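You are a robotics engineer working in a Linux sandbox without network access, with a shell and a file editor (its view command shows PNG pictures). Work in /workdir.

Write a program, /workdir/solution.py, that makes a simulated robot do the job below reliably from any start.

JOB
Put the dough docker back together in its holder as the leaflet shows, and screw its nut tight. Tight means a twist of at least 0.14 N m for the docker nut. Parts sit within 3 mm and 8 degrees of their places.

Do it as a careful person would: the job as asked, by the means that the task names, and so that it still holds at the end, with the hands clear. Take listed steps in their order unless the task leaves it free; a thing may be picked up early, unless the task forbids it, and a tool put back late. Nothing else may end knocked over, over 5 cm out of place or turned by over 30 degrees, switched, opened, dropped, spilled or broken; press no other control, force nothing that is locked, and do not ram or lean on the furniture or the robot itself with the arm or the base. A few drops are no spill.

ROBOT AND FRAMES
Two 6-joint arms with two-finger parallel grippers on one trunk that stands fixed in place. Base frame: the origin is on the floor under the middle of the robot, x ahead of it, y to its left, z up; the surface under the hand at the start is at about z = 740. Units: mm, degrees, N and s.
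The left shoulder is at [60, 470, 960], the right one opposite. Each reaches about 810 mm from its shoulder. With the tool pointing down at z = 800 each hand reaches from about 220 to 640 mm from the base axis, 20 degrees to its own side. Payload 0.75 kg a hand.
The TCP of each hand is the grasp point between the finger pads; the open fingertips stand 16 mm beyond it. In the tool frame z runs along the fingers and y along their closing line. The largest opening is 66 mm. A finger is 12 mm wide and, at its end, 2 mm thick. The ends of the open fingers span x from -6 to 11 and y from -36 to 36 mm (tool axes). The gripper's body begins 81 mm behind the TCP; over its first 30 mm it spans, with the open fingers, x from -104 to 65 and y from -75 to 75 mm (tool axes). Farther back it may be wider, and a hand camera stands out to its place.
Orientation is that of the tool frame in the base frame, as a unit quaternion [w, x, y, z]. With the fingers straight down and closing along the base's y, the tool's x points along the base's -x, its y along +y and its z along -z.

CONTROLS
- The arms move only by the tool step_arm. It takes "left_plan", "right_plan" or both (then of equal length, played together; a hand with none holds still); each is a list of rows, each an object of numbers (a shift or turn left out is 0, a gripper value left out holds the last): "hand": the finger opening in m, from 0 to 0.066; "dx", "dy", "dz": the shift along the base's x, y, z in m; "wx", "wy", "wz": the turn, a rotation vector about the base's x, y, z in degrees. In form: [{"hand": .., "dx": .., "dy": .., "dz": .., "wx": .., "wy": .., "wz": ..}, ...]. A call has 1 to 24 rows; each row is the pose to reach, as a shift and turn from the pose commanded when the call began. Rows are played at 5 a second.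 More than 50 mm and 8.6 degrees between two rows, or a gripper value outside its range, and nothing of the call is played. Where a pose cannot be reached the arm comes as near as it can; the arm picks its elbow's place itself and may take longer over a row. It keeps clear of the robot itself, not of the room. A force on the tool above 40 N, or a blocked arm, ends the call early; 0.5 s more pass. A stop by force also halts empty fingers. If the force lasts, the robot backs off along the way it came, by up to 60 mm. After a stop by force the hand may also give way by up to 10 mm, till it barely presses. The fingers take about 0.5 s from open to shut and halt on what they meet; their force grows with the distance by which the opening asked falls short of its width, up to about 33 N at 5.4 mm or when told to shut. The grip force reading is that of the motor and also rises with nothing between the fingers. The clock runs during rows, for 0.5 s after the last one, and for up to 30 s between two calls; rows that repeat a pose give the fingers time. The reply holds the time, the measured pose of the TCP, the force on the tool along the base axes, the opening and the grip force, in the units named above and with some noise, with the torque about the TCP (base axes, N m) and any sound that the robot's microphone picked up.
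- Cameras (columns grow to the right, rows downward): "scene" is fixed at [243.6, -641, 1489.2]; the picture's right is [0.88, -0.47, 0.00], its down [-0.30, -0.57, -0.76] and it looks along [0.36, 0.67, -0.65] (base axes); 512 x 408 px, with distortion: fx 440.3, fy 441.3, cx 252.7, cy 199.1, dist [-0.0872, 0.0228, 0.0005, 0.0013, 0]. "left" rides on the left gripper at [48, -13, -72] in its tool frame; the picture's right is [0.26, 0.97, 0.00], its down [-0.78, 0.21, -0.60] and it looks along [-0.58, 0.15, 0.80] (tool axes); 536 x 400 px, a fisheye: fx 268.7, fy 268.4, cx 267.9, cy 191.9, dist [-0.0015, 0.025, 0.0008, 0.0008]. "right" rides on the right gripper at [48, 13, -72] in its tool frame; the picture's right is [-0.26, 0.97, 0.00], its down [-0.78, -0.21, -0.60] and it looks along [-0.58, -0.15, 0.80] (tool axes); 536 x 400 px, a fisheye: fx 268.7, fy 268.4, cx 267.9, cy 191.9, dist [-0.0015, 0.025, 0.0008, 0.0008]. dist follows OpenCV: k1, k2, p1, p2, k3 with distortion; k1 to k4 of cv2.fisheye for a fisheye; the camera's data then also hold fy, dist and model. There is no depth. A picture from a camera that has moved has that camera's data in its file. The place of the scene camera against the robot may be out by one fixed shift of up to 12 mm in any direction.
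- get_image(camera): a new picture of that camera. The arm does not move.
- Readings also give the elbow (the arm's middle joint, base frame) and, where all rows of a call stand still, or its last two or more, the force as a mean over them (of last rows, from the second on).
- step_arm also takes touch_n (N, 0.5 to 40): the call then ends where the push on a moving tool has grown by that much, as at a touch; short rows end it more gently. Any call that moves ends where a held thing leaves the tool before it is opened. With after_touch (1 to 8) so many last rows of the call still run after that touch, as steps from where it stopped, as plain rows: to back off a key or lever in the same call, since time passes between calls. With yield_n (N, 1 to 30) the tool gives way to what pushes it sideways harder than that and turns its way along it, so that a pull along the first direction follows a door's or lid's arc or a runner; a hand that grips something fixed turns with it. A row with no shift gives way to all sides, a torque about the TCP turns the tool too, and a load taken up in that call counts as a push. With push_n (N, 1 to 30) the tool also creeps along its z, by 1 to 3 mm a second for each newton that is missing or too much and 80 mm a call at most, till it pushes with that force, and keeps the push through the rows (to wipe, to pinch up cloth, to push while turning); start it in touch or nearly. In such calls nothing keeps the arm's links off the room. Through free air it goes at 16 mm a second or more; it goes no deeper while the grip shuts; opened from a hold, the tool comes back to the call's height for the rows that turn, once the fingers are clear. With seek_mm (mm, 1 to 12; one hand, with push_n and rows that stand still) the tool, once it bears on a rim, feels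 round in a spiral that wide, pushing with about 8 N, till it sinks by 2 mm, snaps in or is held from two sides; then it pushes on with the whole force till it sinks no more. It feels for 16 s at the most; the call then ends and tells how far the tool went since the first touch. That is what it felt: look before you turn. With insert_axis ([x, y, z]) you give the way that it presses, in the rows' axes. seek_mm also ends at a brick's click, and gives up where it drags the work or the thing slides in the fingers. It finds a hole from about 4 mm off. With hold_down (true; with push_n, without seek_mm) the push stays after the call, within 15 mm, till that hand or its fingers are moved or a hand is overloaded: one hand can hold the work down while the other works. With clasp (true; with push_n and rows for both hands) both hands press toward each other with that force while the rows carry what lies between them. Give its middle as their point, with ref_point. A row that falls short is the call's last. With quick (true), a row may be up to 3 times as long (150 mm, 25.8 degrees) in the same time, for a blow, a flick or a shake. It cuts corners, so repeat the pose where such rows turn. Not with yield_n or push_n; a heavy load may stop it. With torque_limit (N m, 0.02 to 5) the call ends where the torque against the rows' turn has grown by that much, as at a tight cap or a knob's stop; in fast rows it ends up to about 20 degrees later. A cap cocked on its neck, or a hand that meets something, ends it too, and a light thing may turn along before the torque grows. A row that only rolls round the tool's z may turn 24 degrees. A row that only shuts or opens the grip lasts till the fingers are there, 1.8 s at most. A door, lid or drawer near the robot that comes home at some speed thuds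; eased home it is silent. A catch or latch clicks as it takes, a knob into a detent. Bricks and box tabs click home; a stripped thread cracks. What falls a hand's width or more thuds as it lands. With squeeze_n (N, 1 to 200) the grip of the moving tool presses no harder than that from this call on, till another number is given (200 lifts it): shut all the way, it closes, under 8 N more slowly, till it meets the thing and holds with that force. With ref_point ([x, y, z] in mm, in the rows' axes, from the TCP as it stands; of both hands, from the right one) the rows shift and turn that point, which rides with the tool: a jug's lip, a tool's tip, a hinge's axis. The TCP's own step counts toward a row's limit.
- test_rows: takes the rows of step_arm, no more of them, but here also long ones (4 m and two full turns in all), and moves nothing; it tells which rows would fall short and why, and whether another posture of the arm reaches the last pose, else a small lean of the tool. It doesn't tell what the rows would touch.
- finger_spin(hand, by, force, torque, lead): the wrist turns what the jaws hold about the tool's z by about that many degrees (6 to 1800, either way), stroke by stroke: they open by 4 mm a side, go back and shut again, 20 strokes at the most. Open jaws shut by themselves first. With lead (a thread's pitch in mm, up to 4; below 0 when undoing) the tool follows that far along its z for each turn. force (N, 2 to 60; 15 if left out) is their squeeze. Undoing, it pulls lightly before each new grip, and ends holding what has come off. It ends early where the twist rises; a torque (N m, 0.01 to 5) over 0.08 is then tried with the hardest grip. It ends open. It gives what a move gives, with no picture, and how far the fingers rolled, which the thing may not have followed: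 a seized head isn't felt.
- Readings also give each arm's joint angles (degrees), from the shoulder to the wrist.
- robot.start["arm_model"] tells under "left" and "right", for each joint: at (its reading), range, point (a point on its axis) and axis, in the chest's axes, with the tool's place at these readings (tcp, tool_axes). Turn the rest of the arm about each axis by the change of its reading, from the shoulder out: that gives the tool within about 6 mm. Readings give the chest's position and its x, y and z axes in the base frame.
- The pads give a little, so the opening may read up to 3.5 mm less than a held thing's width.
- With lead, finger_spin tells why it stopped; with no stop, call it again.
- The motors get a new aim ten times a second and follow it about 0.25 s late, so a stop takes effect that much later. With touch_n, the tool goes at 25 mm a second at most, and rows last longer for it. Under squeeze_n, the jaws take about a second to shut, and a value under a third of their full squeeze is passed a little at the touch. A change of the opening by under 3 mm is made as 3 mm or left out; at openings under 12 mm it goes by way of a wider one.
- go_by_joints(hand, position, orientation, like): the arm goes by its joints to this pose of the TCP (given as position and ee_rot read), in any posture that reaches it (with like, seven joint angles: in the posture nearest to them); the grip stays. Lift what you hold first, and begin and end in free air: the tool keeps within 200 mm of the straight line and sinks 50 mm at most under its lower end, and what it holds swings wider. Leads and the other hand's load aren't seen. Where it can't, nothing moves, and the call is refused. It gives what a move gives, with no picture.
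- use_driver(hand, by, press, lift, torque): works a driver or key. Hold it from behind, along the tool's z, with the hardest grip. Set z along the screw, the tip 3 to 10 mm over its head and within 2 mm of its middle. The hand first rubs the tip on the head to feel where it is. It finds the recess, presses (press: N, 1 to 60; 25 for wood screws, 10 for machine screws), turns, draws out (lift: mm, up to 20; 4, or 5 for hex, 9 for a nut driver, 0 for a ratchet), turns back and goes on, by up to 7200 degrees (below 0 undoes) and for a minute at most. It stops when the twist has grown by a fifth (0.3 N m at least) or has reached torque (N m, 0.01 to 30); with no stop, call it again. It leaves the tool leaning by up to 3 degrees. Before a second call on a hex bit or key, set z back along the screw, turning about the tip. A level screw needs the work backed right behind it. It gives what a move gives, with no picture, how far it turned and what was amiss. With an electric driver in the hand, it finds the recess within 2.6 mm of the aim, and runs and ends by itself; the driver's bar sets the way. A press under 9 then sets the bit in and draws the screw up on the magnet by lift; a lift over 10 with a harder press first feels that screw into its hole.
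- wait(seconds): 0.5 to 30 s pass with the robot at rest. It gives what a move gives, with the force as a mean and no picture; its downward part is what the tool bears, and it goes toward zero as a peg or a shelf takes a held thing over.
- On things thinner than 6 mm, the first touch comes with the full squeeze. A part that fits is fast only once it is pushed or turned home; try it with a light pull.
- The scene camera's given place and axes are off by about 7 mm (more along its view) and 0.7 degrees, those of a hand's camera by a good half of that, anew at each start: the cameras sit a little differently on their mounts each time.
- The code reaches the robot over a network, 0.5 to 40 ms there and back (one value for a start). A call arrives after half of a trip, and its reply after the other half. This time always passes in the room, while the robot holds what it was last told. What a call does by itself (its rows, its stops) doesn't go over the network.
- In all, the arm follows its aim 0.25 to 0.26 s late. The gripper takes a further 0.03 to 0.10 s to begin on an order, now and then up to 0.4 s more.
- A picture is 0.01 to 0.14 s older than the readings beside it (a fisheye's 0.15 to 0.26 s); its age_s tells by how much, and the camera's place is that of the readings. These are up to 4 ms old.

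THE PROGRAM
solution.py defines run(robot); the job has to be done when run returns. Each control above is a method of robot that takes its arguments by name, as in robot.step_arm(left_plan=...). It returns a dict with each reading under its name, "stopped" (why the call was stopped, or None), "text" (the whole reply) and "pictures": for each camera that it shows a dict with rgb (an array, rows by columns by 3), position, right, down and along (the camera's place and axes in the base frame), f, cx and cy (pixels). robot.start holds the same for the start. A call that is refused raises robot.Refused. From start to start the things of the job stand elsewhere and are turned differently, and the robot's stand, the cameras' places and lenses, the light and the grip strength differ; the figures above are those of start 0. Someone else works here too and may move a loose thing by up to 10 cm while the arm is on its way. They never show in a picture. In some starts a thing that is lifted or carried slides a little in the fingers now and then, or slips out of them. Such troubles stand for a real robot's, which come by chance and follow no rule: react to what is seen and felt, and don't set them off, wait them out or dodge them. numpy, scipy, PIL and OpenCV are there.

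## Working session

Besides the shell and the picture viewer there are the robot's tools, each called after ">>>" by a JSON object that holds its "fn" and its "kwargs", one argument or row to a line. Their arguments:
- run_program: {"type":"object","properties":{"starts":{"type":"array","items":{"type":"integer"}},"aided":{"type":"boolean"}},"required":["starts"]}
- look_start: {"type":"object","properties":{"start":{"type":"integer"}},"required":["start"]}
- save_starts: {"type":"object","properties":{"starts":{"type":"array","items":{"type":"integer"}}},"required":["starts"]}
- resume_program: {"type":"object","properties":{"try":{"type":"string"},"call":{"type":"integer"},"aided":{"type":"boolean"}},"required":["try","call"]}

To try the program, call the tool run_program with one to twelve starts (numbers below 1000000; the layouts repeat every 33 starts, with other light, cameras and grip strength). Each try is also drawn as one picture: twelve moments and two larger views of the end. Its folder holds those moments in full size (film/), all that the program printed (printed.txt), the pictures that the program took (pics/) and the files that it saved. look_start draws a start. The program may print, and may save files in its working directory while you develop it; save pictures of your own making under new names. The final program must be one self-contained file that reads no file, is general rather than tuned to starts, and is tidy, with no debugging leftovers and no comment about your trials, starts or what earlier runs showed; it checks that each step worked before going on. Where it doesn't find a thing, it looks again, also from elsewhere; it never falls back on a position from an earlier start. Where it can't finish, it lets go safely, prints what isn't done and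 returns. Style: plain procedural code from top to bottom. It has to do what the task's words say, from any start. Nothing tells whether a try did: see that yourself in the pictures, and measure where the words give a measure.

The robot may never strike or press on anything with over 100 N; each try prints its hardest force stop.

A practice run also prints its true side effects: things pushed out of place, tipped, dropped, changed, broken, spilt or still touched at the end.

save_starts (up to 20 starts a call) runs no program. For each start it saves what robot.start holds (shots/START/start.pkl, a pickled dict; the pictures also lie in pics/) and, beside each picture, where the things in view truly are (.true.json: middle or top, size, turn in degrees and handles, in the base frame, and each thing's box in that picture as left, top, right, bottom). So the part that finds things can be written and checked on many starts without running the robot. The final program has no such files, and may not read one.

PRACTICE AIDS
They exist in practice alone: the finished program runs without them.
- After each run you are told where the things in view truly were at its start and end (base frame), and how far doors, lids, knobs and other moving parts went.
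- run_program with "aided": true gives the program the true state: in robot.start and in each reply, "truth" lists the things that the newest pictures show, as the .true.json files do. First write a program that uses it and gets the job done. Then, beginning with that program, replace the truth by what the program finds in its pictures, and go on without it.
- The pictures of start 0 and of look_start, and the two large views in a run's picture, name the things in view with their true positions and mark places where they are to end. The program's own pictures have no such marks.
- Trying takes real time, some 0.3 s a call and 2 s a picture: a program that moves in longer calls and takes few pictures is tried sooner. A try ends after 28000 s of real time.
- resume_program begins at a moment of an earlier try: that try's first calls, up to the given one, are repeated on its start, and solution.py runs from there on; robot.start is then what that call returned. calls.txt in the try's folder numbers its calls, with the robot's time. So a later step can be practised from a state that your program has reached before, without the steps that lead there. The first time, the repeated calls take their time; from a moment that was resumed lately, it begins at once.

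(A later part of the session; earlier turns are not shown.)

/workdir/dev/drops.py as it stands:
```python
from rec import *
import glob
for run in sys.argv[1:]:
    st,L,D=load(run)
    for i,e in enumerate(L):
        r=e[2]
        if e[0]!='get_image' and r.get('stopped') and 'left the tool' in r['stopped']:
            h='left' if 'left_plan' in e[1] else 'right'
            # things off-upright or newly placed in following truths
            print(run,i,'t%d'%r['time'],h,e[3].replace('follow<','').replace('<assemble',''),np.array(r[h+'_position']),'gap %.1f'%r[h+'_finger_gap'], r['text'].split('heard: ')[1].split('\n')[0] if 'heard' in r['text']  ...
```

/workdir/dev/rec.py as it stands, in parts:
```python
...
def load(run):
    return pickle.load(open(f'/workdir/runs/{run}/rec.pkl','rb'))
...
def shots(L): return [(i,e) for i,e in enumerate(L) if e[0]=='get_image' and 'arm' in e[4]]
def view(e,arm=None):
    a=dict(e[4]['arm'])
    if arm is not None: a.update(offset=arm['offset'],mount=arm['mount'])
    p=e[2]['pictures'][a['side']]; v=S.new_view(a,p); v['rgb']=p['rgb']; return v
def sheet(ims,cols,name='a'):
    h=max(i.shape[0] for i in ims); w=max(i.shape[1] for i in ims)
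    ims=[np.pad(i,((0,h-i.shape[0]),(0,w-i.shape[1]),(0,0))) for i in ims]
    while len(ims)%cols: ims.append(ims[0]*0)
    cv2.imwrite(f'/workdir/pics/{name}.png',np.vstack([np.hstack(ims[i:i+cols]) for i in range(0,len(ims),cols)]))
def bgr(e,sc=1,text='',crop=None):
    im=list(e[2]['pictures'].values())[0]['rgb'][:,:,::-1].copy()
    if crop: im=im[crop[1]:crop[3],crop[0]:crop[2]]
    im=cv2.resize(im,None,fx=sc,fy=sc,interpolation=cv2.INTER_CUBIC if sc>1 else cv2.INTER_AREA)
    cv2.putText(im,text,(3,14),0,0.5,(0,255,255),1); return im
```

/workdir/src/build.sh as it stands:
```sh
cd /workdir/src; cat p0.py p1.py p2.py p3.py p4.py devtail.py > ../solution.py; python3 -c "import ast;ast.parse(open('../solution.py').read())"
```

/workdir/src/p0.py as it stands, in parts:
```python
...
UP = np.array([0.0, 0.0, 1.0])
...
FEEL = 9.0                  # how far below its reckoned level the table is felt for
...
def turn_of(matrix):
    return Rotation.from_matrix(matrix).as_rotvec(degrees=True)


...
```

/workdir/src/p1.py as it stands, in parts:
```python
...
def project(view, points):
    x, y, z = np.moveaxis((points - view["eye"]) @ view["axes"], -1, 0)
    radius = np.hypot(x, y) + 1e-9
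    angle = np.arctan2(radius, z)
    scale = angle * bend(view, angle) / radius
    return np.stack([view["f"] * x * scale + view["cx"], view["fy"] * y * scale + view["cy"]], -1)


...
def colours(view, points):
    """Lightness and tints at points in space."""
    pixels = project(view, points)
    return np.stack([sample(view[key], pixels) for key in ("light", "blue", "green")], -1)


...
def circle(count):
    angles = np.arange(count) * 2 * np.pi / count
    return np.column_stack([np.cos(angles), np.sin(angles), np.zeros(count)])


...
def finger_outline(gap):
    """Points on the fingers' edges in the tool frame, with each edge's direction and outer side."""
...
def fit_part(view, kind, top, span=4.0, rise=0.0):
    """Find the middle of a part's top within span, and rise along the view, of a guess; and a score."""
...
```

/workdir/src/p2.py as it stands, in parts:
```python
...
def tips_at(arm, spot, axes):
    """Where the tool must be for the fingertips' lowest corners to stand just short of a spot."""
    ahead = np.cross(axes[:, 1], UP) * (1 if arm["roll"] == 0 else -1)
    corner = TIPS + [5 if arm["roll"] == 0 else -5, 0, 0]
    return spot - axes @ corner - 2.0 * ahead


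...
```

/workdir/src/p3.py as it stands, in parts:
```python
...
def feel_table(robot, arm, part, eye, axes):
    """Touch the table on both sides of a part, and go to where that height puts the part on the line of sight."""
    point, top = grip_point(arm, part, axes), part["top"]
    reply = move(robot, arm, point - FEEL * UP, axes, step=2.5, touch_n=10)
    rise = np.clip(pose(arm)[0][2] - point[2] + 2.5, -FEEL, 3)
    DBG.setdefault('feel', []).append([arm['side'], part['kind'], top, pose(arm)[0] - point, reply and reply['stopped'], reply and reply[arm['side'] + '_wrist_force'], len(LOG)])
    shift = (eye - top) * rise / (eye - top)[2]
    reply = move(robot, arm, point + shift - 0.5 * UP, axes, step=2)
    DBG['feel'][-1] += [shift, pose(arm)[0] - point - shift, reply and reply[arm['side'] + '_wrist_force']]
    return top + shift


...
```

```bash
cd /workdir && cat > dev/an43.py <<'E'
from rec import *
ims=[]
for run in sys.argv[1:]:
    st,L,D=load(run); sh=[(i,e) for i,e in shots(L) if 'set_gap' in e[3]][:2]
    i0=sh[0][0]; prev=[(i,e) for i,e in shots(L) if i<i0][-1]
    for i,e in [prev]+sh:
        v=view(e); crop=(170,60,370,230); im=bgr(e,2.6,run,crop)
        P=lambda p:tuple((((S.project(v,p)+0.5)-crop[:2])*2.6).round().astype(int).tolist())
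        for p in S.finger_outline(v['gap'])[0]: cv2.circle(im,P(v['tool']+v['tool_axes']@p),1,(0,0,255),-1)
        f=D['feel'][0]; top=f[2]
        t0,q=S.fit_part(v,'collar',top,span=8); t1,q1=S.fit_part(v,'collar',top,span=8,rise=9)
        for p in S.circle(24)*12.5: cv2.circle(im,P(top+p),1,(0,255,0),-1)
        tip=v['tool']+v['tool_axes']@(S.TIPS+[5,0,0]); ahead=np.cross(v['tool_axes'][:,1],S.UP)
        print(run,i,'corner z',(tip[2]-740).round(1),'top ahead of corner',((top-tip)@ahead).round(1),((t0-tip)@ahead).round(1),((t1-tip)@ahead).round(1),(t1-top)[2].round(1),'%.2f %.2f'%(q,q1),v['gap'])
        ims.append(im)
sheet(ims,3)
E
python3 dev/an43.py 026_start34 026_start7 026_start38
```

```text
026_start34 29 corner z 17.6 top ahead of corner 3.1 3.1 6.2 -2.0 0.43 0.47 45.1
026_start34 33 corner z -1.0 top ahead of corner 2.5 1.4 4.9 -1.4 0.35 0.38 45.1
026_start34 35 corner z -0.9 top ahead of corner 2.5 0.7 6.3 -2.3 0.39 0.45 24.0
026_start7 29 corner z 20.0 top ahead of corner 5.1 5.1 4.5 0.4 0.47 0.47 45.0
026_start7 34 corner z 0.8 top ahead of corner 6.2 5.6 4.6 0.4 0.37 0.38 45.0
026_start7 36 corner z 0.8 top ahead of corner 7.1 -2.4 -14.6 5.6 0.27 0.30 0.0
026_start38 29 corner z 15.5 top ahead of corner 3.6 3.6 4.7 -0.7 0.44 0.44 45.0
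026_start38 34 corner z 0.6 top ahead of corner 5.8 5.3 7.7 -1.0 0.37 0.38 45.0
026_start38 36 corner z 0.4 top ahead of corner 6.3 -1.6 -21.3 9.4 0.27 0.28 0.0
```

View /workdir/pics/a.png

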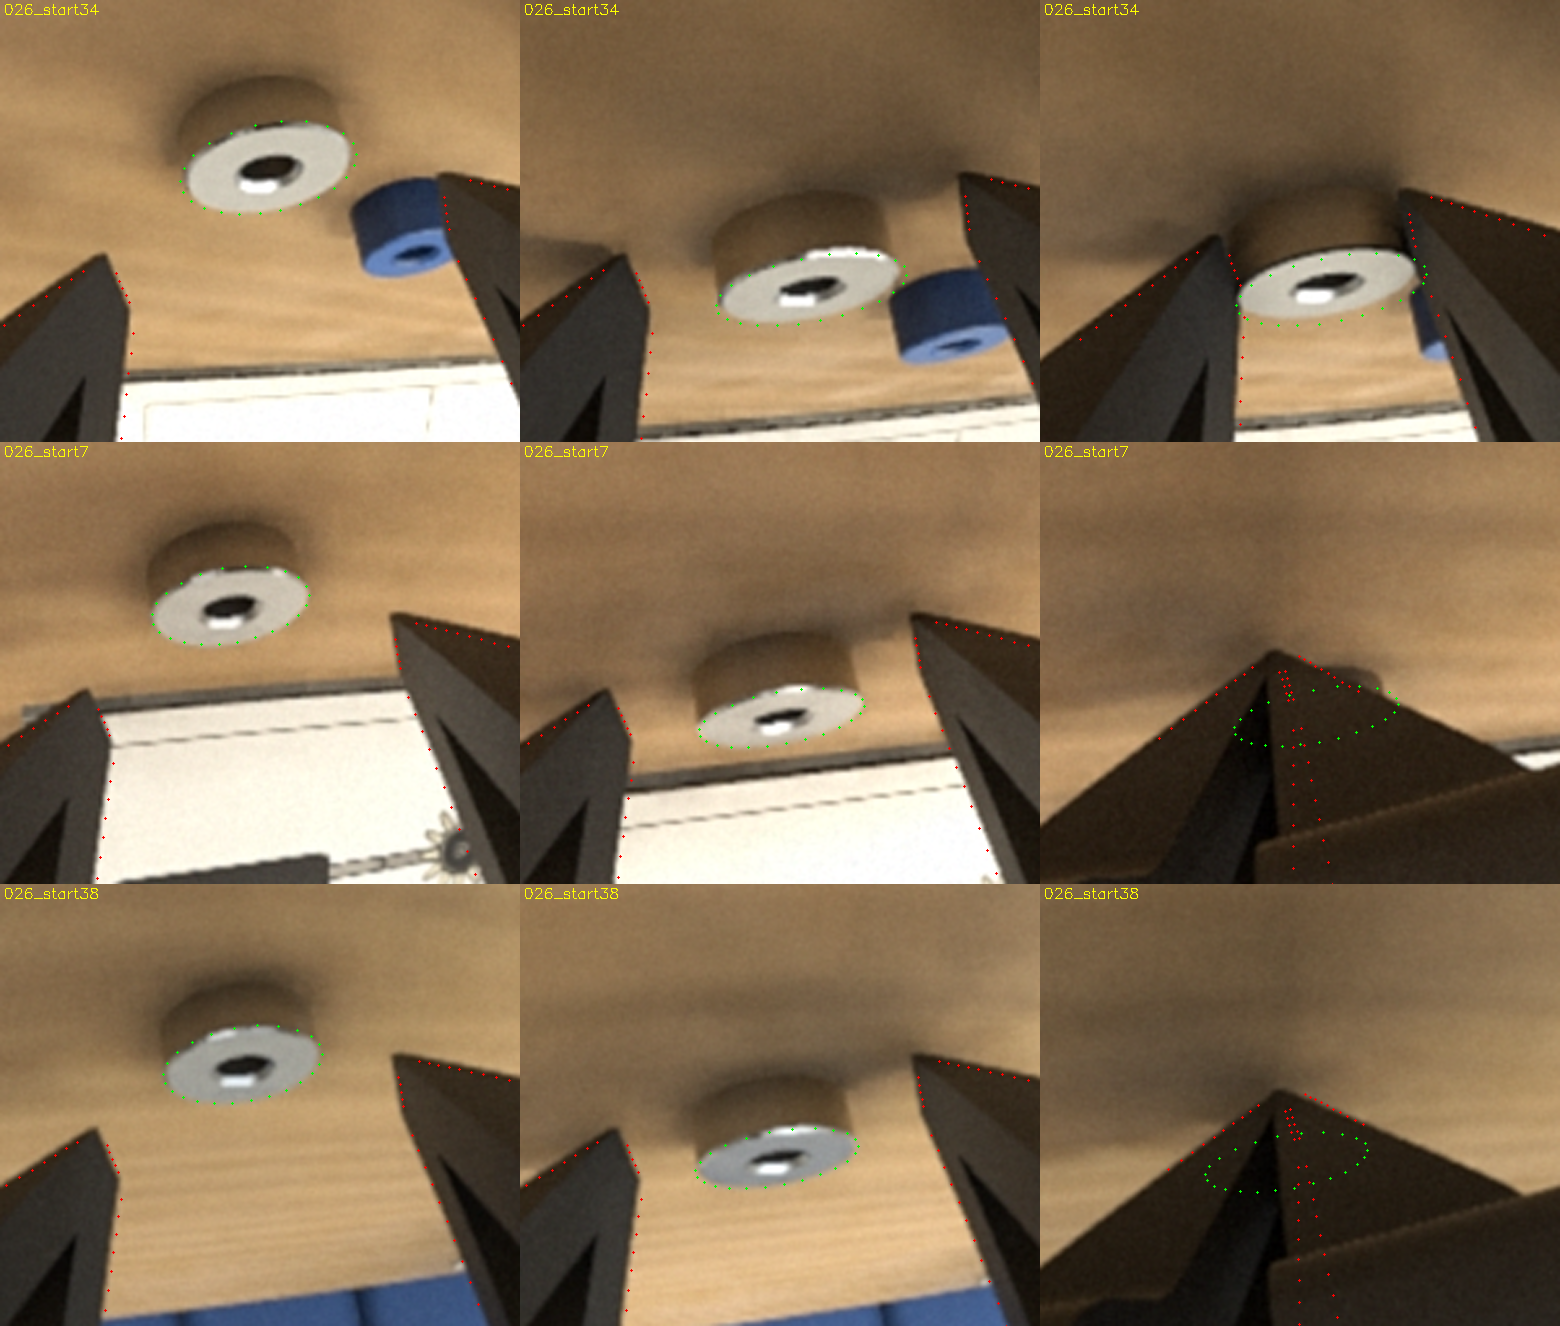

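```bash
cd /workdir && python3 - <<'E'
s=open('src/p2.py').read()
s=s.replace('''    """Where the tool must be for the fingertips' lowest corners to stand just short of a spot."""''','''    """Where the tool must be for the low ends of the pads to stand on both sides of a spot."""''')
s=s.replace('''    return spot - axes @ corner - 2.0 * ahead
''','''    lean = np.degrees(np.arccos(-axes[2, 2]))
    return spot - axes @ corner - np.interp(lean, [26, 41], [2.0, -1.5]) * ahead
''')
open('src/p2.py','w').write(s)
s=open('src/p3.py').read()
s=s.replace("point[2] + 2.5, -FEEL, 3)","point[2] + 1.0, -FEEL, 3)")
s=s.replace("point + shift - 0.5 * UP, axes, step=2)","point + shift, axes, step=2)")
open('src/p3.py','w').write(s)
E
sh src/build.sh
```

```text
(no output)
```

>>> {"fn": "run_program", "kwargs": {
  "starts": [33,34,35,36,38,40,42,43,45,46,47,48],
  "aided": true
}}

```text
start 33: the program ran to its end; ended at 1081 s after 616 calls; force stops 0; side effects: none; picture: runs/027_start33/film.png
truly, at the start (base frame, mm): pin wheel middle [366.0, 165.0, 747.0], turned -92.0 degrees; docker spacer middle [481.0, -79.0, 746.0], turned -116.0 degrees; pin wheel middle [455.0, 217.0, 747.0], turned -82.0 degrees; docker spacer middle [428.0, -136.0, 746.0], turned -67.0 degrees; pin wheel middle [549.0, 232.0, 747.0], turned -68.0 degrees; docker spacer middle [490.0, -133.0, 746.0], turned -85.0 degrees; pin wheel middle [645.0, 244.0, 747.0], turned -49.0 degrees; docker spacer middle [416.0, -190.0, 746.0], turned -70.0 degrees; pin wheel middle [679.0, 387.0, 747.0], turned -16.0 degrees; end collar middle [635.0, -178.0, 744.0], turned -83.0 degrees; docker nut middle [518.0, -279.0, 749.0], turned -98.0 degrees; docker frame middle [570.0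, -18.0, 836.0], turned -90.0 degrees
truly, at the end (base frame, mm): pin wheel middle [570.0, 80.0, 866.0], turned -90.0 degrees; pin wheel middle [570.0, 80.0, 789.0], turned -89.0 degrees; pin wheel middle [570.0, 80.0, 815.0], turned -89.0 degrees; docker spacer middle [570.0, 80.0, 879.0], turned -47.0 degrees; pin wheel middle [570.0, 80.0, 841.0], turned -60.0 degrees; pin wheel middle [570.0, 80.0, 892.0], turned -59.0 degrees; end collar middle [570.0, 80.0, 904.0], turned -90.0 degrees; docker nut middle [570.0, 80.0, 919.0], turned -52.0 degrees; docker frame middle [570.0, -17.0, 836.0], turned -90.0 degrees
The docker is assembled and its nut is tight.

start 34: the program ran to its end; ended at 1087 s after 609 calls; force stops 0; side effects: none; picture: runs/027_start34/film.png
truly, at the start (base frame, mm): pin wheel middle [436.0, 218.0, 747.0], turned -81.0 degrees; docker spacer middle [442.0, -67.0, 746.0], turned -66.0 degrees; pin wheel middle [374.0, 322.0, 747.0], turned -63.0 degrees; docker spacer middle [487.0, -44.0, 746.0], turned -56.0 degrees; pin wheel middle [557.0, 259.0, 747.0], turned -61.0 degrees; docker spacer middle [435.0, -188.0, 746.0], turned -114.0 degrees; pin wheel middle [644.0, 243.0, 747.0], turned -44.0 degrees; docker spacer middle [673.0, -109.0, 746.0], turned -70.0 degrees; pin wheel middle [589.0, 405.0, 747.0], turned -46.0 degrees; end collar middle [663.0, -153.0, 744.0], turned -103.0 degrees; docker nut middle [602.0, -297.0, 749.0], turned -111.0 degrees; docker frame middle [570.0, -18.0, 836.0], turned -90.0 degrees
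truly, at the end (base frame, mm): pin wheel middle [570.0, 80.0, 789.0], turned -89.0 degrees; pin wheel middle [570.0, 80.0, 866.0], turned -89.0 degrees; pin wheel middle [570.0, 80.0, 841.0], turned -88.0 degrees; pin wheel middle [570.0, 80.0, 815.0], turned -63.0 degrees; pin wheel middle [570.0, 80.0, 892.0], turned -90.0 degrees; end collar middle [570.0, 80.0, 904.0], turned -90.0 degrees; docker nut middle [570.0, 80.0, 919.0], turned -60.0 degrees; docker frame middle [570.0, -18.0, 836.0], turned -90.0 degrees; leaflet middle [845.0, 104.0, 873.0], turned -80.0 degrees
The docker is assembled and its nut is tight.

start 35: the program ran to its end; ended at 1083 s after 610 calls; force stops 0; side effects: none; picture: runs/027_start35/film.png
truly, at the start (base frame, mm): pin wheel middle [371.0, 203.0, 747.0], turned -121.0 degrees; docker spacer middle [479.0, 40.0, 746.0], turned -90.0 degrees; pin wheel middle [422.0, 340.0, 747.0], turned -98.0 degrees; docker spacer middle [395.0, -85.0, 746.0], turned -115.0 degrees; pin wheel middle [548.0, 234.0, 747.0], turned -84.0 degrees; docker spacer middle [487.0, -137.0, 746.0], turned -104.0 degrees; pin wheel middle [687.0, 231.0, 747.0], turned -67.0 degrees; docker spacer middle [633.0, -271.0, 746.0], turned -75.0 degrees; pin wheel middle [589.0, 332.0, 747.0], turned 3.0 degrees; end collar middle [686.0, -126.0, 744.0], turned -125.0 degrees; docker nut middle [457.0, -284.0, 749.0], turned -77.0 degrees; docker frame middle [570.0, -18.0, 836.0], turned -90.0 degrees
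truly, at the end (base frame, mm): pin wheel middle [570.0, 80.0, 789.0], turned -121.0 degrees; pin wheel middle [570.0, 80.0, 841.0], turned -119.0 degrees; pin wheel middle [570.0, 80.0, 815.0], turned -89.0 degrees; pin wheel middle [571.0, 80.0, 892.0], turned -91.0 degrees; pin wheel middle [570.0, 80.0, 866.0], turned -26.0 degrees; end collar middle [571.0, 80.0, 904.0], turned -121.0 degrees; docker nut middle [570.0, 80.0, 919.0], turned -35.0 degrees; docker frame middle [570.0, -17.0, 836.0], turned -90.0 degrees
The docker is assembled and its nut is tight.

start 36: the program ran to its end; ended at 990 s after 569 calls; force stops 0; side effects: none; picture: runs/027_start36/film.png
truly, at the start (base frame, mm): pin wheel middle [444.0, 196.0, 747.0], turned -112.0 degrees; docker spacer middle [442.0, 11.0, 746.0], turned -102.0 degrees; pin wheel middle [355.0, 263.0, 747.0], turned -74.0 degrees; docker spacer middle [434.0, -35.0, 746.0], turned -58.0 degrees; pin wheel middle [568.0, 276.0, 747.0], turned -90.0 degrees; docker spacer middle [377.0, -103.0, 746.0], turned -83.0 degrees; pin wheel middle [583.0, 199.0, 747.0], turned -52.0 degrees; docker spacer middle [425.0, -131.0, 746.0], turned -75.0 degrees; pin wheel middle [649.0, 377.0, 747.0], turned -48.0 degrees; end collar middle [619.0, -181.0, 744.0], turned -116.0 degrees; docker nut middle [566.0, -341.0, 749.0], turned -104.0 degrees; docker frame middle [570.0, -18.0, 836.0], turned -90.0 degrees
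truly, at the end (base frame, mm): pin wheel middle [570.0, 80.0, 789.0], turned -120.0 degrees; pin wheel middle [570.0, 80.0, 841.0], turned -90.0 degrees; docker spacer middle [570.0, 81.0, 879.0], turned -63.0 degrees; pin wheel middle [570.0, 81.0, 866.0], turned -89.0 degrees; pin wheel middle [570.0, 81.0, 892.0], turned -57.0 degrees; pin wheel middle [570.0, 80.0, 815.0], turned -90.0 degrees; end collar middle [570.0, 81.0, 904.0], turned -92.0 degrees; docker nut middle [570.0, 80.0, 919.0], turned -51.0 degrees; docker frame middle [570.0, -17.0, 836.0], turned -90.0 degrees; leaflet middle [847.0, 86.0, 873.0], turned -104.0 degrees
The docker is assembled and its nut is tight.

start 38: the program ran to its end; ended at 1108 s after 633 calls; force stops 0; side effects: none; picture: runs/027_start38/film.png
truly, at the start (base frame, mm): pin wheel middle [379.0, 169.0, 747.0], turned -94.0 degrees; docker spacer middle [425.0, -61.0, 746.0], turned -94.0 degrees; pin wheel middle [426.0, 303.0, 747.0], turned -107.0 degrees; docker spacer middle [487.0, -90.0, 746.0], turned -84.0 degrees; pin wheel middle [525.0, 273.0, 747.0], turned -76.0 degrees; docker spacer middle [509.0, -270.0, 746.0], turned -99.0 degrees; pin wheel middle [620.0, 206.0, 747.0], turned -57.0 degrees; docker spacer middle [626.0, -199.0, 746.0], turned -97.0 degrees; pin wheel middle [555.0, 364.0, 747.0], turned 5.0 degrees; end collar middle [707.0, -217.0, 744.0], turned -103.0 degrees; docker nut middle [398.0, -285.0, 749.0], turned -110.0 degrees; docker frame middle [570.0, -18.0, 836.0], turned -90.0 degrees
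truly, at the end (base frame, mm): pin wheel middle [571.0, 80.0, 815.0], turned -91.0 degrees; pin wheel middle [570.0, 80.0, 841.0], turned -121.0 degrees; pin wheel middle [570.0, 80.0, 789.0], turned -90.0 degrees; pin wheel middle [570.0, 80.0, 892.0], turned -61.0 degrees; pin wheel middle [570.0, 80.0, 866.0], turned -30.0 degrees; end collar middle [570.0, 80.0, 904.0], turned -61.0 degrees; docker nut middle [570.0, 80.0, 919.0], turned -70.0 degrees; docker frame middle [570.0, -17.0, 836.0], turned -90.0 degrees; leaflet middle [838.0, 140.0, 873.0], turned -77.0 degrees
Not done: the nut is not tight

start 40: the program ran to its end; ended at 1037 s after 590 calls; force stops 0; side effects: none; picture: runs/027_start40/film.png
truly, at the start (base frame, mm): pin wheel middle [396.0, 86.0, 747.0], turned -105.0 degrees; docker spacer middle [445.0, -54.0, 746.0], turned -66.0 degrees; pin wheel middle [442.0, 227.0, 747.0], turned -83.0 degrees; docker spacer middle [530.0, -166.0, 746.0], turned -117.0 degrees; pin wheel middle [551.0, 229.0, 747.0], turned -87.0 degrees; docker spacer middle [356.0, -111.0, 746.0], turned -59.0 degrees; pin wheel middle [674.0, 224.0, 747.0], turned -41.0 degrees; docker spacer middle [460.0, -133.0, 746.0], turned -55.0 degrees; pin wheel middle [550.0, 362.0, 747.0], turned -6.0 degrees; end collar middle [714.0, -196.0, 744.0], turned -67.0 degrees; docker nut middle [605.0, -332.0, 749.0], turned -86.0 degrees; docker frame middle [570.0, -18.0, 836.0], turned -90.0 degrees
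truly, at the end (base frame, mm): pin wheel middle [570.0, 80.0, 815.0], turned -89.0 degrees; pin wheel middle [571.0, 80.0, 841.0], turned -89.0 degrees; docker spacer middle [571.0, 80.0, 879.0], turned -138.0 degrees; pin wheel middle [571.0, 80.0, 789.0], turned -89.0 degrees; pin wheel middle [571.0, 80.0, 892.0], turned -60.0 degrees; docker spacer middle [571.0, 80.0, 853.0], turned -32.0 degrees; pin wheel middle [571.0, 80.0, 866.0], turned -29.0 degrees; end collar middle [571.0, 80.0, 904.0], turned -30.0 degrees; docker nut middle [570.0, 80.0, 919.0], turned -34.0 degrees; docker frame middle [570.0, -17.0, 836.0], turned -90.0 degrees
The docker is assembled and its nut is tight.

start 42: the program ran to its end; ended at 1069 s after 606 calls; force stops 0; side effects: none; picture: runs/027_start42/film.png
truly, at the start (base frame, mm): pin wheel middle [476.0, 174.0, 747.0], turned -63.0 degrees; docker spacer middle [422.0, 10.0, 746.0], turned -82.0 degrees; pin wheel middle [358.0, 297.0, 747.0], turned -49.0 degrees; docker spacer middle [381.0, -71.0, 746.0], turned -107.0 degrees; pin wheel middle [474.0, 262.0, 747.0], turned -88.0 degrees; docker spacer middle [598.0, -232.0, 746.0], turned -99.0 degrees; pin wheel middle [579.0, 221.0, 747.0], turned -82.0 degrees; docker spacer middle [534.0, -177.0, 746.0], turned -109.0 degrees; pin wheel middle [683.0, 353.0, 747.0], turned -26.0 degrees; end collar middle [661.0, -202.0, 744.0], turned -69.0 degrees; docker nut middle [380.0, -187.0, 749.0], turned -74.0 degrees; docker frame middle [570.0, -18.0, 836.0], turned -90.0 degrees
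truly, at the end (base frame, mm): pin wheel middle [570.0, 80.0, 789.0], turned -59.0 degrees; pin wheel middle [570.0, 80.0, 841.0], turned -56.0 degrees; pin wheel middle [570.0, 80.0, 866.0], turned -90.0 degrees; pin wheel middle [570.0, 80.0, 892.0], turned -90.0 degrees; docker spacer middle [570.0, 80.0, 879.0], turned -81.0 degrees; pin wheel middle [570.0, 80.0, 815.0], turned -59.0 degrees; end collar middle [570.0, 80.0, 904.0], turned -30.0 degrees; docker nut middle [570.0, 80.0, 919.0], turned -49.0 degrees; docker frame middle [570.0, -17.0, 836.0], turned -90.0 degrees
The docker is assembled and its nut is tight.

start 43: the program ran to its end; ended at 1031 s after 601 calls; force stops 0; side effects: none; picture: runs/027_start43/film.png
truly, at the start (base frame, mm): pin wheel middle [424.0, 94.0, 747.0], turned -97.0 degrees; docker spacer middle [450.0, -32.0, 746.0], turned -77.0 degrees; pin wheel middle [351.0, 231.0, 747.0], turned -57.0 degrees; docker spacer middle [392.0, -102.0, 746.0], turned -98.0 degrees; pin wheel middle [450.0, 237.0, 747.0], turned -81.0 degrees; docker spacer middle [353.0, -148.0, 746.0], turned -77.0 degrees; pin wheel middle [555.0, 242.0, 747.0], turned -42.0 degrees; docker spacer middle [469.0, -190.0, 746.0], turned -75.0 degrees; pin wheel middle [728.0, 319.0, 747.0], turned -70.0 degrees; end collar middle [593.0, -174.0, 744.0], turned -119.0 degrees; docker nut middle [421.0, -262.0, 749.0], turned -72.0 degrees; docker frame middle [570.0, -18.0, 836.0], turned -90.0 degrees
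truly, at the end (base frame, mm): pin wheel middle [570.0, 80.0, 841.0], turned -86.0 degrees; pin wheel middle [570.0, 80.0, 789.0], turned -65.0 degrees; pin wheel middle [570.0, 80.0, 866.0], turned -91.0 degrees; docker spacer middle [570.0, 80.0, 853.0], turned -38.0 degrees; pin wheel middle [570.0, 80.0, 815.0], turned -54.0 degrees; docker spacer middle [570.0, 80.0, 879.0], turned -50.0 degrees; pin wheel middle [570.0, 80.0, 892.0], turned -91.0 degrees; end collar middle [570.0, 81.0, 904.0], turned -121.0 degrees; docker nut middle [570.0, 80.0, 919.0], turned -37.0 degrees; docker frame middle [570.0, -17.0, 836.0], turned -90.0 degrees; leaflet middle [816.0, 15.0, 873.0], turned -86.0 degrees
The docker is assembled and its nut is tight.

start 45: the program ran to its end; ended at 779 s after 472 calls; force stops 0; side effects: none; picture: runs/027_start45/film.png
truly, at the start (base frame, mm): pin wheel middle [388.0, 227.0, 747.0], turned -91.0 degrees; docker spacer middle [415.0, 0.0, 746.0], turned -57.0 degrees; pin wheel middle [357.0, 310.0, 747.0], turned -85.0 degrees; docker spacer middle [409.0, -64.0, 746.0], turned -78.0 degrees; pin wheel middle [473.0, 294.0, 747.0], turned -90.0 degrees; docker spacer middle [480.0, -228.0, 746.0], turned -67.0 degrees; pin wheel middle [666.0, 185.0, 747.0], turned -69.0 degrees; docker spacer middle [589.0, -169.0, 746.0], turned -118.0 degrees; pin wheel middle [636.0, 339.0, 747.0], turned -5.0 degrees; end collar middle [645.0, -117.0, 744.0], turned -105.0 degrees; docker nut middle [594.0, -334.0, 749.0], turned -77.0 degrees; docker frame middle [570.0, -18.0, 836.0], turned -90.0 degrees
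truly, at the end (base frame, mm): pin wheel middle [570.0, 80.0, 815.0], turned -90.0 degrees; docker spacer middle [570.0, 80.0, 802.0], turned -50.0 degrees; pin wheel middle [570.0, 80.0, 841.0], turned -91.0 degrees; docker spacer middle [570.0, 80.0, 828.0], turned -60.0 degrees; pin wheel middle [570.0, 80.0, 789.0], turned -120.0 degrees; docker spacer middle [570.0, 80.0, 853.0], turned -37.0 degrees; pin wheel middle [570.0, 80.0, 892.0], turned -89.0 degrees; docker spacer middle [570.0, 80.0, 879.0], turned -116.0 degrees; pin wheel middle [570.0, 80.0, 866.0], turned -30.0 degrees; end collar middle [570.0, 80.0, 904.0], turned -104.0 degrees; docker nut middle [570.0, 80.0, 925.0], turned -43.0 degrees; docker frame middle [570.0, -17.0, 836.0], turned -90.0 degrees
Not done: no nut could be picked up; not fitted: nut

start 46: the program ran to its end; ended at 1080 s after 616 calls; force stops 0; side effects: none; picture: runs/027_start46/film.png
truly, at the start (base frame, mm): pin wheel middle [369.0, 155.0, 747.0], turned -74.0 degrees; docker spacer middle [456.0, 43.0, 746.0], turned -125.0 degrees; pin wheel middle [389.0, 297.0, 747.0], turned -112.0 degrees; docker spacer middle [410.0, -47.0, 746.0], turned -68.0 degrees; pin wheel middle [484.0, 277.0, 747.0], turned -57.0 degrees; docker spacer middle [365.0, -173.0, 746.0], turned -121.0 degrees; pin wheel middle [611.0, 209.0, 747.0], turned -45.0 degrees; docker spacer middle [577.0, -251.0, 746.0], turned -58.0 degrees; pin wheel middle [586.0, 397.0, 747.0], turned -59.0 degrees; end collar middle [563.0, -172.0, 744.0], turned -102.0 degrees; docker nut middle [517.0, -296.0, 749.0], turned -105.0 degrees; docker frame middle [570.0, -18.0, 836.0], turned -90.0 degrees
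truly, at the end (base frame, mm): pin wheel middle [570.0, 79.0, 789.0], turned -60.0 degrees; pin wheel middle [570.0, 80.0, 866.0], turned -120.0 degrees; pin wheel middle [570.0, 79.0, 841.0], turned -90.0 degrees; docker spacer middle [570.0, 79.0, 853.0], turned -105.0 degrees; pin wheel middle [571.0, 80.0, 815.0], turned -61.0 degrees; docker spacer middle [570.0, 79.0, 879.0], turned -24.0 degrees; pin wheel middle [571.0, 79.0, 892.0], turned -89.0 degrees; end collar middle [571.0, 80.0, 904.0], turned -120.0 degrees; docker nut middle [570.0, 80.0, 919.0], turned -57.0 degrees; docker frame middle [570.0, -18.0, 836.0], turned -90.0 degrees
The docker is assembled and its nut is tight.

start 47: the program ran to its end; ended at 1236 s after 678 calls; force stops 0; side effects: none; picture: runs/027_start47/film.png
truly, at the start (base frame, mm): pin wheel middle [373.0, 185.0, 747.0], turned -58.0 degrees; docker spacer middle [501.0, -154.0, 746.0], turned -125.0 degrees; pin wheel middle [436.0, 293.0, 747.0], turned -58.0 degrees; docker spacer middle [463.0, -103.0, 746.0], turned -61.0 degrees; pin wheel middle [545.0, 218.0, 747.0], turned -86.0 degrees; docker spacer middle [504.0, -221.0, 746.0], turned -97.0 degrees; pin wheel middle [630.0, 242.0, 747.0], turned -38.0 degrees; docker spacer middle [666.0, -246.0, 746.0], turned -93.0 degrees; pin wheel middle [591.0, 373.0, 747.0], turned -4.0 degrees; end collar middle [592.0, -171.0, 744.0], turned -90.0 degrees; docker nut middle [378.0, -206.0, 749.0], turned -92.0 degrees; docker frame middle [570.0, -18.0, 836.0], turned -90.0 degrees
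truly, at the end (base frame, mm): pin wheel middle [570.0, 79.0, 789.0], turned -59.0 degrees; docker spacer middle [570.0, 79.0, 853.0], turned -120.0 degrees; pin wheel middle [571.0, 79.0, 866.0], turned -86.0 degrees; docker spacer middle [570.0, 79.0, 802.0], turned -29.0 degrees; pin wheel middle [571.0, 79.0, 841.0], turned -112.0 degrees; docker spacer middle [571.0, 79.0, 828.0], turned -72.0 degrees; pin wheel middle [571.0, 80.0, 815.0], turned -59.0 degrees; docker spacer middle [571.0, 79.0, 879.0], turned -52.0 degrees; pin wheel middle [571.0, 79.0, 892.0], turned -30.0 degrees; end collar middle [571.0, 79.0, 904.0], turned -90.0 degrees; docker nut middle [570.0, 80.0, 919.0], turned -64.0 degrees; docker frame middle [570.0, -18.0, 836.0], turned -90.0 degrees
The docker is assembled and its nut is tight.

start 48: the program ran to its end; ended at 1127 s after 622 calls; force stops 0; side effects: none; picture: runs/027_start48/film.png
truly, at the start (base frame, mm): pin wheel middle [346.0, 163.0, 747.0], turned -81.0 degrees; docker spacer middle [438.0, -100.0, 746.0], turned -93.0 degrees; pin wheel middle [393.0, 286.0, 747.0], turned -49.0 degrees; docker spacer middle [486.0, -83.0, 746.0], turned -111.0 degrees; pin wheel middle [439.0, 166.0, 747.0], turned -59.0 degrees; docker spacer middle [590.0, -270.0, 746.0], turned -109.0 degrees; pin wheel middle [603.0, 254.0, 747.0], turned -69.0 degrees; docker spacer middle [664.0, -97.0, 746.0], turned -61.0 degrees; pin wheel middle [499.0, 294.0, 747.0], turned -13.0 degrees; end collar middle [633.0, -230.0, 744.0], turned -89.0 degrees; docker nut middle [588.0, -180.0, 749.0], turned -117.0 degrees; docker frame middle [570.0, -18.0, 836.0], turned -90.0 degrees
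truly, at the end (base frame, mm): pin wheel middle [570.0, 80.0, 841.0], turned -88.0 degrees; pin wheel middle [570.0, 79.0, 892.0], turned -59.0 degrees; pin wheel middle [569.0, 80.0, 789.0], turned -60.0 degrees; pin wheel middle [570.0, 80.0, 815.0], turned -88.0 degrees; docker spacer middle [570.0, 79.0, 879.0], turned -59.0 degrees; pin wheel middle [570.0, 79.0, 866.0], turned -29.0 degrees; end collar middle [570.0, 79.0, 904.0], turned -29.0 degrees; docker nut middle [570.0, 80.0, 919.0], turned -98.0 degrees; docker frame middle [570.0, -18.0, 836.0], turned -90.0 degrees
The docker is assembled and its nut is tight.
```

```bash
cd /workdir && cat > dev/tight.py <<'E'
from rec import *
for run in sys.argv[1:]:
    st,L,D=load(run)
    if 'strokes' not in D: print(run,'-'); continue
    s=D['strokes']; z=[x[6][0][2] if x[6] else 0 for x in s]; yaw=[x[6][2] if x[6] else 0 for x in s]
    dy=[round((a-b)%360) if (a-b)%360<300 else round((a-b)%360-360) for a,b in zip(yaw[:-1],yaw[1:])]
    print(run,len(s),'h0 %.1f hend'%s[0][1],[round(float(x[1]),1) for x in s[-3:]],'z',z[0],z[-1],'stops',[x[0] for x in s if x[2]],'dyaw',dy[-8:],'min',min(dy[:-8]),'Tz',[x[4][2] for x in s[-5:]], 'grip',max(e[2].get('left_gripper_force',0) for e in L))
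E
python3 dev/tight.py $(cd runs; ls -d 027*); python3 dev/drops.py $(cd runs; ls -d 027*) | cut -c1-150; python3 dev/brief.py 027_start45 | tail -12 | cut -c1-260
```

```text
027_start33 48 h0 931.7 hend [926.9, 926.5, 927.2] z 925.0 920.0 stops [45, 46, 47] dyaw [48, 47, 49, 47, 44, 0, 0, 0] min 42 Tz [0.03, 0.17, -0.26, 0.04, -0.18] grip 33.9
027_start34 47 h0 931.4 hend [925.2, 927.2, 925.6] z 925.0 919.0 stops [44, 45, 46] dyaw [49, 48, 48, 48, 47, 22, 0, 0] min 43 Tz [-0.01, 0.03, -0.23, -0.27, 0.09] grip 33.8
027_start35 47 h0 934.0 hend [927.4, 927.7, 928.1] z 925.0 919.0 stops [44, 45, 46] dyaw [49, 48, 48, 44, 48, 6, 0, 1] min 47 Tz [0.08, 0.14, -0.28, -0.31, -0.03] grip 33.8
027_start36 47 h0 931.7 hend [926.3, 926.3, 927.3] z 925.0 919.0 stops [44, 45, 46] dyaw [48, 45, 48, 48, 48, 18, 1, 0] min 46 Tz [0.0, 0.1, -0.26, -0.22, -0.1] grip 34.2
027_start38 47 h0 930.0 hend [926.8, 925.7, 927.7] z 925.0 919.0 stops [44, 45, 46] dyaw [48, 49, 47, 48, 47, 29, 0, 0] min 46 Tz [0.0, 0.05, -0.29, -0.14, 0.0] grip 20.7
027_start40 47 h0 931.7 hend [925.6, 925.3, 925.6] z 925.0 919.0 stops [44, 45, 46] dyaw [48, 48, 48, 47, 51, 14, 1, -1] min 44 Tz [-0.04, 0.15, -0.15, -0.09, -0.29] grip 27.8
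027_start42 47 h0 932.0 hend [926.9, 926.3, 926.3] z 925.0 920.0 stops [44, 45, 46] dyaw [47, 48, 48, 48, 49, 27, 0, 0] min 45 Tz [0.04, 0.03, -0.23, -0.07, -0.12] grip 31.8
027_start43 47 h0 932.6 hend [927.5, 927.5, 927.1] z 925.0 919.0 stops [44, 45, 46] dyaw [48, 48, 48, 48, 47, 39, 0, 0] min 47 Tz [0.0, -0.02, -0.1, -0.06, -0.02] grip 33.6
027_start45 -
027_start46 49 h0 930.3 hend [925.1, 925.1, 924.8] z 925.0 919.0 stops [45, 47, 48] dyaw [48, 48, 48, 28, 8, 0, 0, 0] min 43 Tz [0.22, -0.16, 0.16, -0.19, -0.18] grip 22.0
027_start47 57 h0 934.4 hend [927.3, 928.0, 925.7] z 925.0 919.0 stops [45, 48, 49, 53, 55, 56] dyaw [-1, 0, 0, 0, 0, 0, 0, 0] min 0 Tz [0.26, -0.12, 0.19, -0.14, 0.02] grip 27.9
027_start48 48 h0 931.4 hend [926.0, 927.7, 925.9] z 925.0 920.0 stops [45, 46, 47] dyaw [47, 49, 47, 48, 31, 9, 3, 1] min 46 Tz [0.08, 0.01, -0.2, -0.32, -0.18] grip 26.6
027_start42 88 t145 left travel<stack [514.1 165.  918.1] gap 0.0 thud
313 t539 l pick P72 P73 STOP321( the force on the tool) gap24.0 c(419,27,745)t0
325 t558 l stack P74 [c(569,80,937)t0>c(570,80,908)t1 F1] [c(570,80,908)t1>c(569,80,906)t1 F-0] rel c(570,80,904)t0 P75
335 t573 l inspect P76
337 t575 l park
338 t579 r pick P77 P78 STOP344( the force on the tool) gap27.2 n(595,-334,749)t0
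348 t597 r set_down rel n(416,24,749)t0 P79
357 t614 r park
358 t617 l pick P80 P81 STOP365( the force on the tool) gap26.2 n(416,24,749)t1
369 t634 l start_nut P82 [n(568,75,936)t1>n(569,75,928)t1 F4] P83 [n(568,81,937)t1>n(570,80,925)t0 F4] rel n(570,80,925)t0
382 t655 l inspect P84
384 t658 r search P85 P86 P87 P88 P89 P90 P91 P92 P93 P94 P95 P96 P97 P98 P99 P100 P101 P102 P103 P104 P105 P106 P107 P108 P109 P110 P111 P112 P113 P114 P115 P116 P117 P118 P119 P120 P121 P122 P123 P124 P125 P126 P127
470 t777 l park
```

```bash
cd /workdir && python3 - <<'E'
import sys; sys.path.insert(0,'dev')
from rec import *
R=lambda r:S.Rotation.from_quat(np.roll(r['left_ee_rot'],-1)).as_matrix()
for run in ('027_start34','027_start38','027_start47','027_start48'):
    st,L,D=load(run); print(run)
    idx=[i for i,e in enumerate(L) if 'stroke<tighten' in e[3] and 'stroke<tighten' not in L[i-1][3]]
    for i in idx[42:52]:
        j=i+('stroke' in L[i+1][3]); a,b,c=L[i-1][2],L[j][2],L[j+1][2]
        n=lambda r:[t['yaw'] for t in r['truth'] if 'nut' in t['name']]
        print('  rows',len(L[i][1]['left_plan']),(b['stopped'] or '')[11:17],'turned %.1f'%S.turn_of(R(b)@R(a).T)[2],'then %.1f'%S.turn_of(R(c)@R(b).T)[2],'Tz',a['left_wrist_torque'][2],b['left_wrist_torque'][2],c['left_wrist_torque'][2],'gap',a['left_finger_gap'],b['left_finger_gap'],'yaw',n(a),n(b),n(c))
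print(L[j][2]['text']); print([t for t in L[j][2]['truth'] if 'nut' in t['name']])
E
```

```text
027_start34
  rows 12  turned -48.6 then 0.8 Tz 0.03 -0.01 -0.03 gap 24.3 24.3 yaw [58.0] [9.0] [9.0]
  rows 12  turned -48.6 then 0.1 Tz 0.03 0.03 0.01 gap 25.3 25.0 yaw [10.0] [-38.0] [-38.0]
  rows 12 row 6  turned -25.8 then -0.2 Tz -0.08 -0.23 -0.02 gap 25.3 25.0 yaw [-38.0] [-60.0] [-60.0]
  rows 24 row 3  turned -1.1 then 0.0 Tz -0.02 -0.27 0.02 gap 25.3 25.0 yaw [-60.0] [-60.0] [-60.0]
  rows 24 row 23 turned -40.4 then 0.0 Tz 0.28 0.09 -0.01 gap 25.6 23.0 yaw [-61.0] [-60.0] [-60.0]
027_start38
  rows 12  turned -49.6 then 0.3 Tz 0.1 0.0 0.01 gap 25.5 25.2 yaw [54.0] [6.0] [6.0]
  rows 12  turned -50.3 then 1.0 Tz 0.04 0.05 -0.05 gap 25.5 25.5 yaw [7.0] [-41.0] [-41.0]
  rows 12 row 9  turned -41.3 then 0.4 Tz 0.01 -0.29 -0.05 gap 25.5 24.6 yaw [-41.0] [-70.0] [-70.0]
  rows 24 row 15 turned -27.5 then 0.1 Tz -0.07 -0.14 -0.03 gap 25.8 23.7 yaw [-70.0] [-70.0] [-70.0]
  rows 24 row 9  turned -14.6 then 0.6 Tz 0.02 0.0 -0.01 gap 25.2 24.0 yaw [-70.0] [-70.0] [-70.0]
027_start47
  rows 12  turned -47.9 then 0.2 Tz 0.05 0.01 -0.01 gap 24.6 24.6 yaw [76.0] [28.0] [28.0]
  rows 12  turned -47.8 then -0.0 Tz 0.15 -0.03 -0.02 gap 26.2 26.2 yaw [28.0] [-20.0] [-20.0]
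  rows 12  turned -47.3 then 0.0 Tz -0.04 0.14 -0.01 gap 25.7 24.6 yaw [-20.0] [-54.0] [-54.0]
  rows 12 row 8  turned -33.0 then 0.8 Tz -0.07 -0.25 -0.02 gap 25.4 23.5 yaw [-53.0] [-58.0] [-59.0]
  rows 24  turned -47.1 then 0.2 Tz -0.05 0.26 -0.03 gap 26.2 23.5 yaw [-59.0] [-63.0] [-64.0]
  rows 24  turned -47.1 then 0.1 Tz 0.09 0.27 0.0 gap 25.9 23.5 yaw [-64.0] [-63.0] [-64.0]
  rows 24 row 5  turned -6.3 then 0.1 Tz 0.05 -0.2 -0.02 gap 25.9 26.2 yaw [-64.0] [-64.0] [-64.0]
  rows 24 row 20 turned -35.3 then 1.1 Tz 0.07 -0.17 -0.04 gap 25.1 23.5 yaw [-64.0] [-63.0] [-64.0]
  rows 24  turned -46.7 then 0.2 Tz 0.07 0.29 -0.01 gap 25.9 23.5 yaw [-64.0] [-63.0] [-64.0]
  rows 24  turned -46.6 then -0.1 Tz 0.05 0.32 0.02 gap 26.2 23.5 yaw [-64.0] [-63.0] [-64.0]
027_start48
  rows 12  turned -49.1 then 0.2 Tz 0.06 0.02 -0.01 gap 25.7 25.5 yaw [42.0] [-6.0] [-6.0]
  rows 12  turned -49.1 then -0.1 Tz 0.07 0.08 -0.02 gap 25.7 25.5 yaw [-6.0] [-54.0] [-54.0]
  rows 12  turned -48.3 then 0.0 Tz -0.02 0.01 -0.03 gap 25.7 24.1 yaw [-54.0] [-85.0] [-86.0]
  rows 12 row 10 turned -37.3 then 0.3 Tz -0.12 -0.2 -0.03 gap 25.5 23.6 yaw [-86.0] [-94.0] [-95.0]
  rows 24 row 18 turned -32.5 then 0.5 Tz -0.04 -0.32 -0.09 gap 25.8 23.5 yaw [-95.0] [-97.0] [-98.0]
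  rows 24 row 8  turned -10.7 then 0.0 Tz -0.01 -0.18 -0.03 gap 25.8 25.2 yaw [-98.0] [-98.0] [-98.0]
time: 1119.7
left_position: [572.6, 78.8, 926.0]
left_ee_rot: [-0.035, 0.919, 0.052, 0.39]
left_wrist_force: [-3.9, 4.1, 0.1]
left_wrist_torque: [-0.1, -0.08, -0.18]
left_finger_gap: 25.2
left_gripper_force: 26.1
left_joint angles: [48.1, 46.8, 0.0, 54.2, -44.9, 58.4, -108.1]
left_elbow: [232.9, 277.0, 1122.1]
right_position: [327.2, -380.5, 960.3]
right_ee_rot: [0.095, -0.122, 0.988, -0.005]
right_wrist_force: [-0.2, -0.6, 0.1]
right_wrist_torque: [-0.02, -0.01, 0.0]
right_finger_gap: 48.5
right_gripper_force: 0.0
right_joint angles: [20.7, -17.8, 0.0, 128.8, -3.6, 58.5, 8.1]
right_elbow: [26.8, -481.9, 1263.9]
left joints allow a turn about the tool's z of: [60.0, -280.0]
chest position: [0.1, 0.1, 960.0]
chest axes: [[1.0, 0.0, 0.0], [0.0, 1.0, 0.0], [0.0, 0.0, 1.0]]
stopped in row 8 (left hand): the torque grew by the amount asked; the commanded pose is now the measured one
[{'name': 'docker nut', 'centre': [570.0, 80.0, 920.0], 'size': [28.0, 28.0, 18.0], 'yaw': -98.0, 'tilt': 0, 'foot_top_z': [911.0, 929.0]}]
```

```bash
cd /workdir && cat > dev/an44.py <<'E'
from rec import *
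ims=[]
for run in sys.argv[1:]:
    st,L,D=load(run); w=D['world']; i,e=[(i,e) for i,e in shots(L) if 'inspect' in e[3]][-1]
    v=view(e); crop=(130,0,400,150); im=bgr(e,1.9,run,crop)
    foot=np.r_[w['tip'][:2],916]; ring=S.circle(24)[S.circle(24)@(v['eye']-foot)>0]*.75*14
    pts=np.vstack([foot+ring+h*18*S.UP for h in(1,.6)])
    for p in pts: cv2.circle(im,tuple(((S.project(v,p)+.5-crop[:2])*1.9).round().astype(int).tolist()),1,(0,0,255),-1)
    print(run,np.median(S.colours(v,pts)[:,:2],axis=0).round(2).tolist()); ims.append(im)
sheet(ims,3)
E
python3 dev/an44.py 027_start{45,33,34,38,47,46}
```

```text
027_start45 [0.15000000596046448, 0.36000001430511475]
027_start33 [-0.7699999809265137, 0.46000000834465027]
027_start34 [-0.800000011920929, 0.46000000834465027]
027_start38 [-0.8299999833106995, 0.4399999976158142]
027_start47 [-0.8100000023841858, 0.41999998688697815]
027_start46 [-0.7699999809265137, 0.4399999976158142]
```

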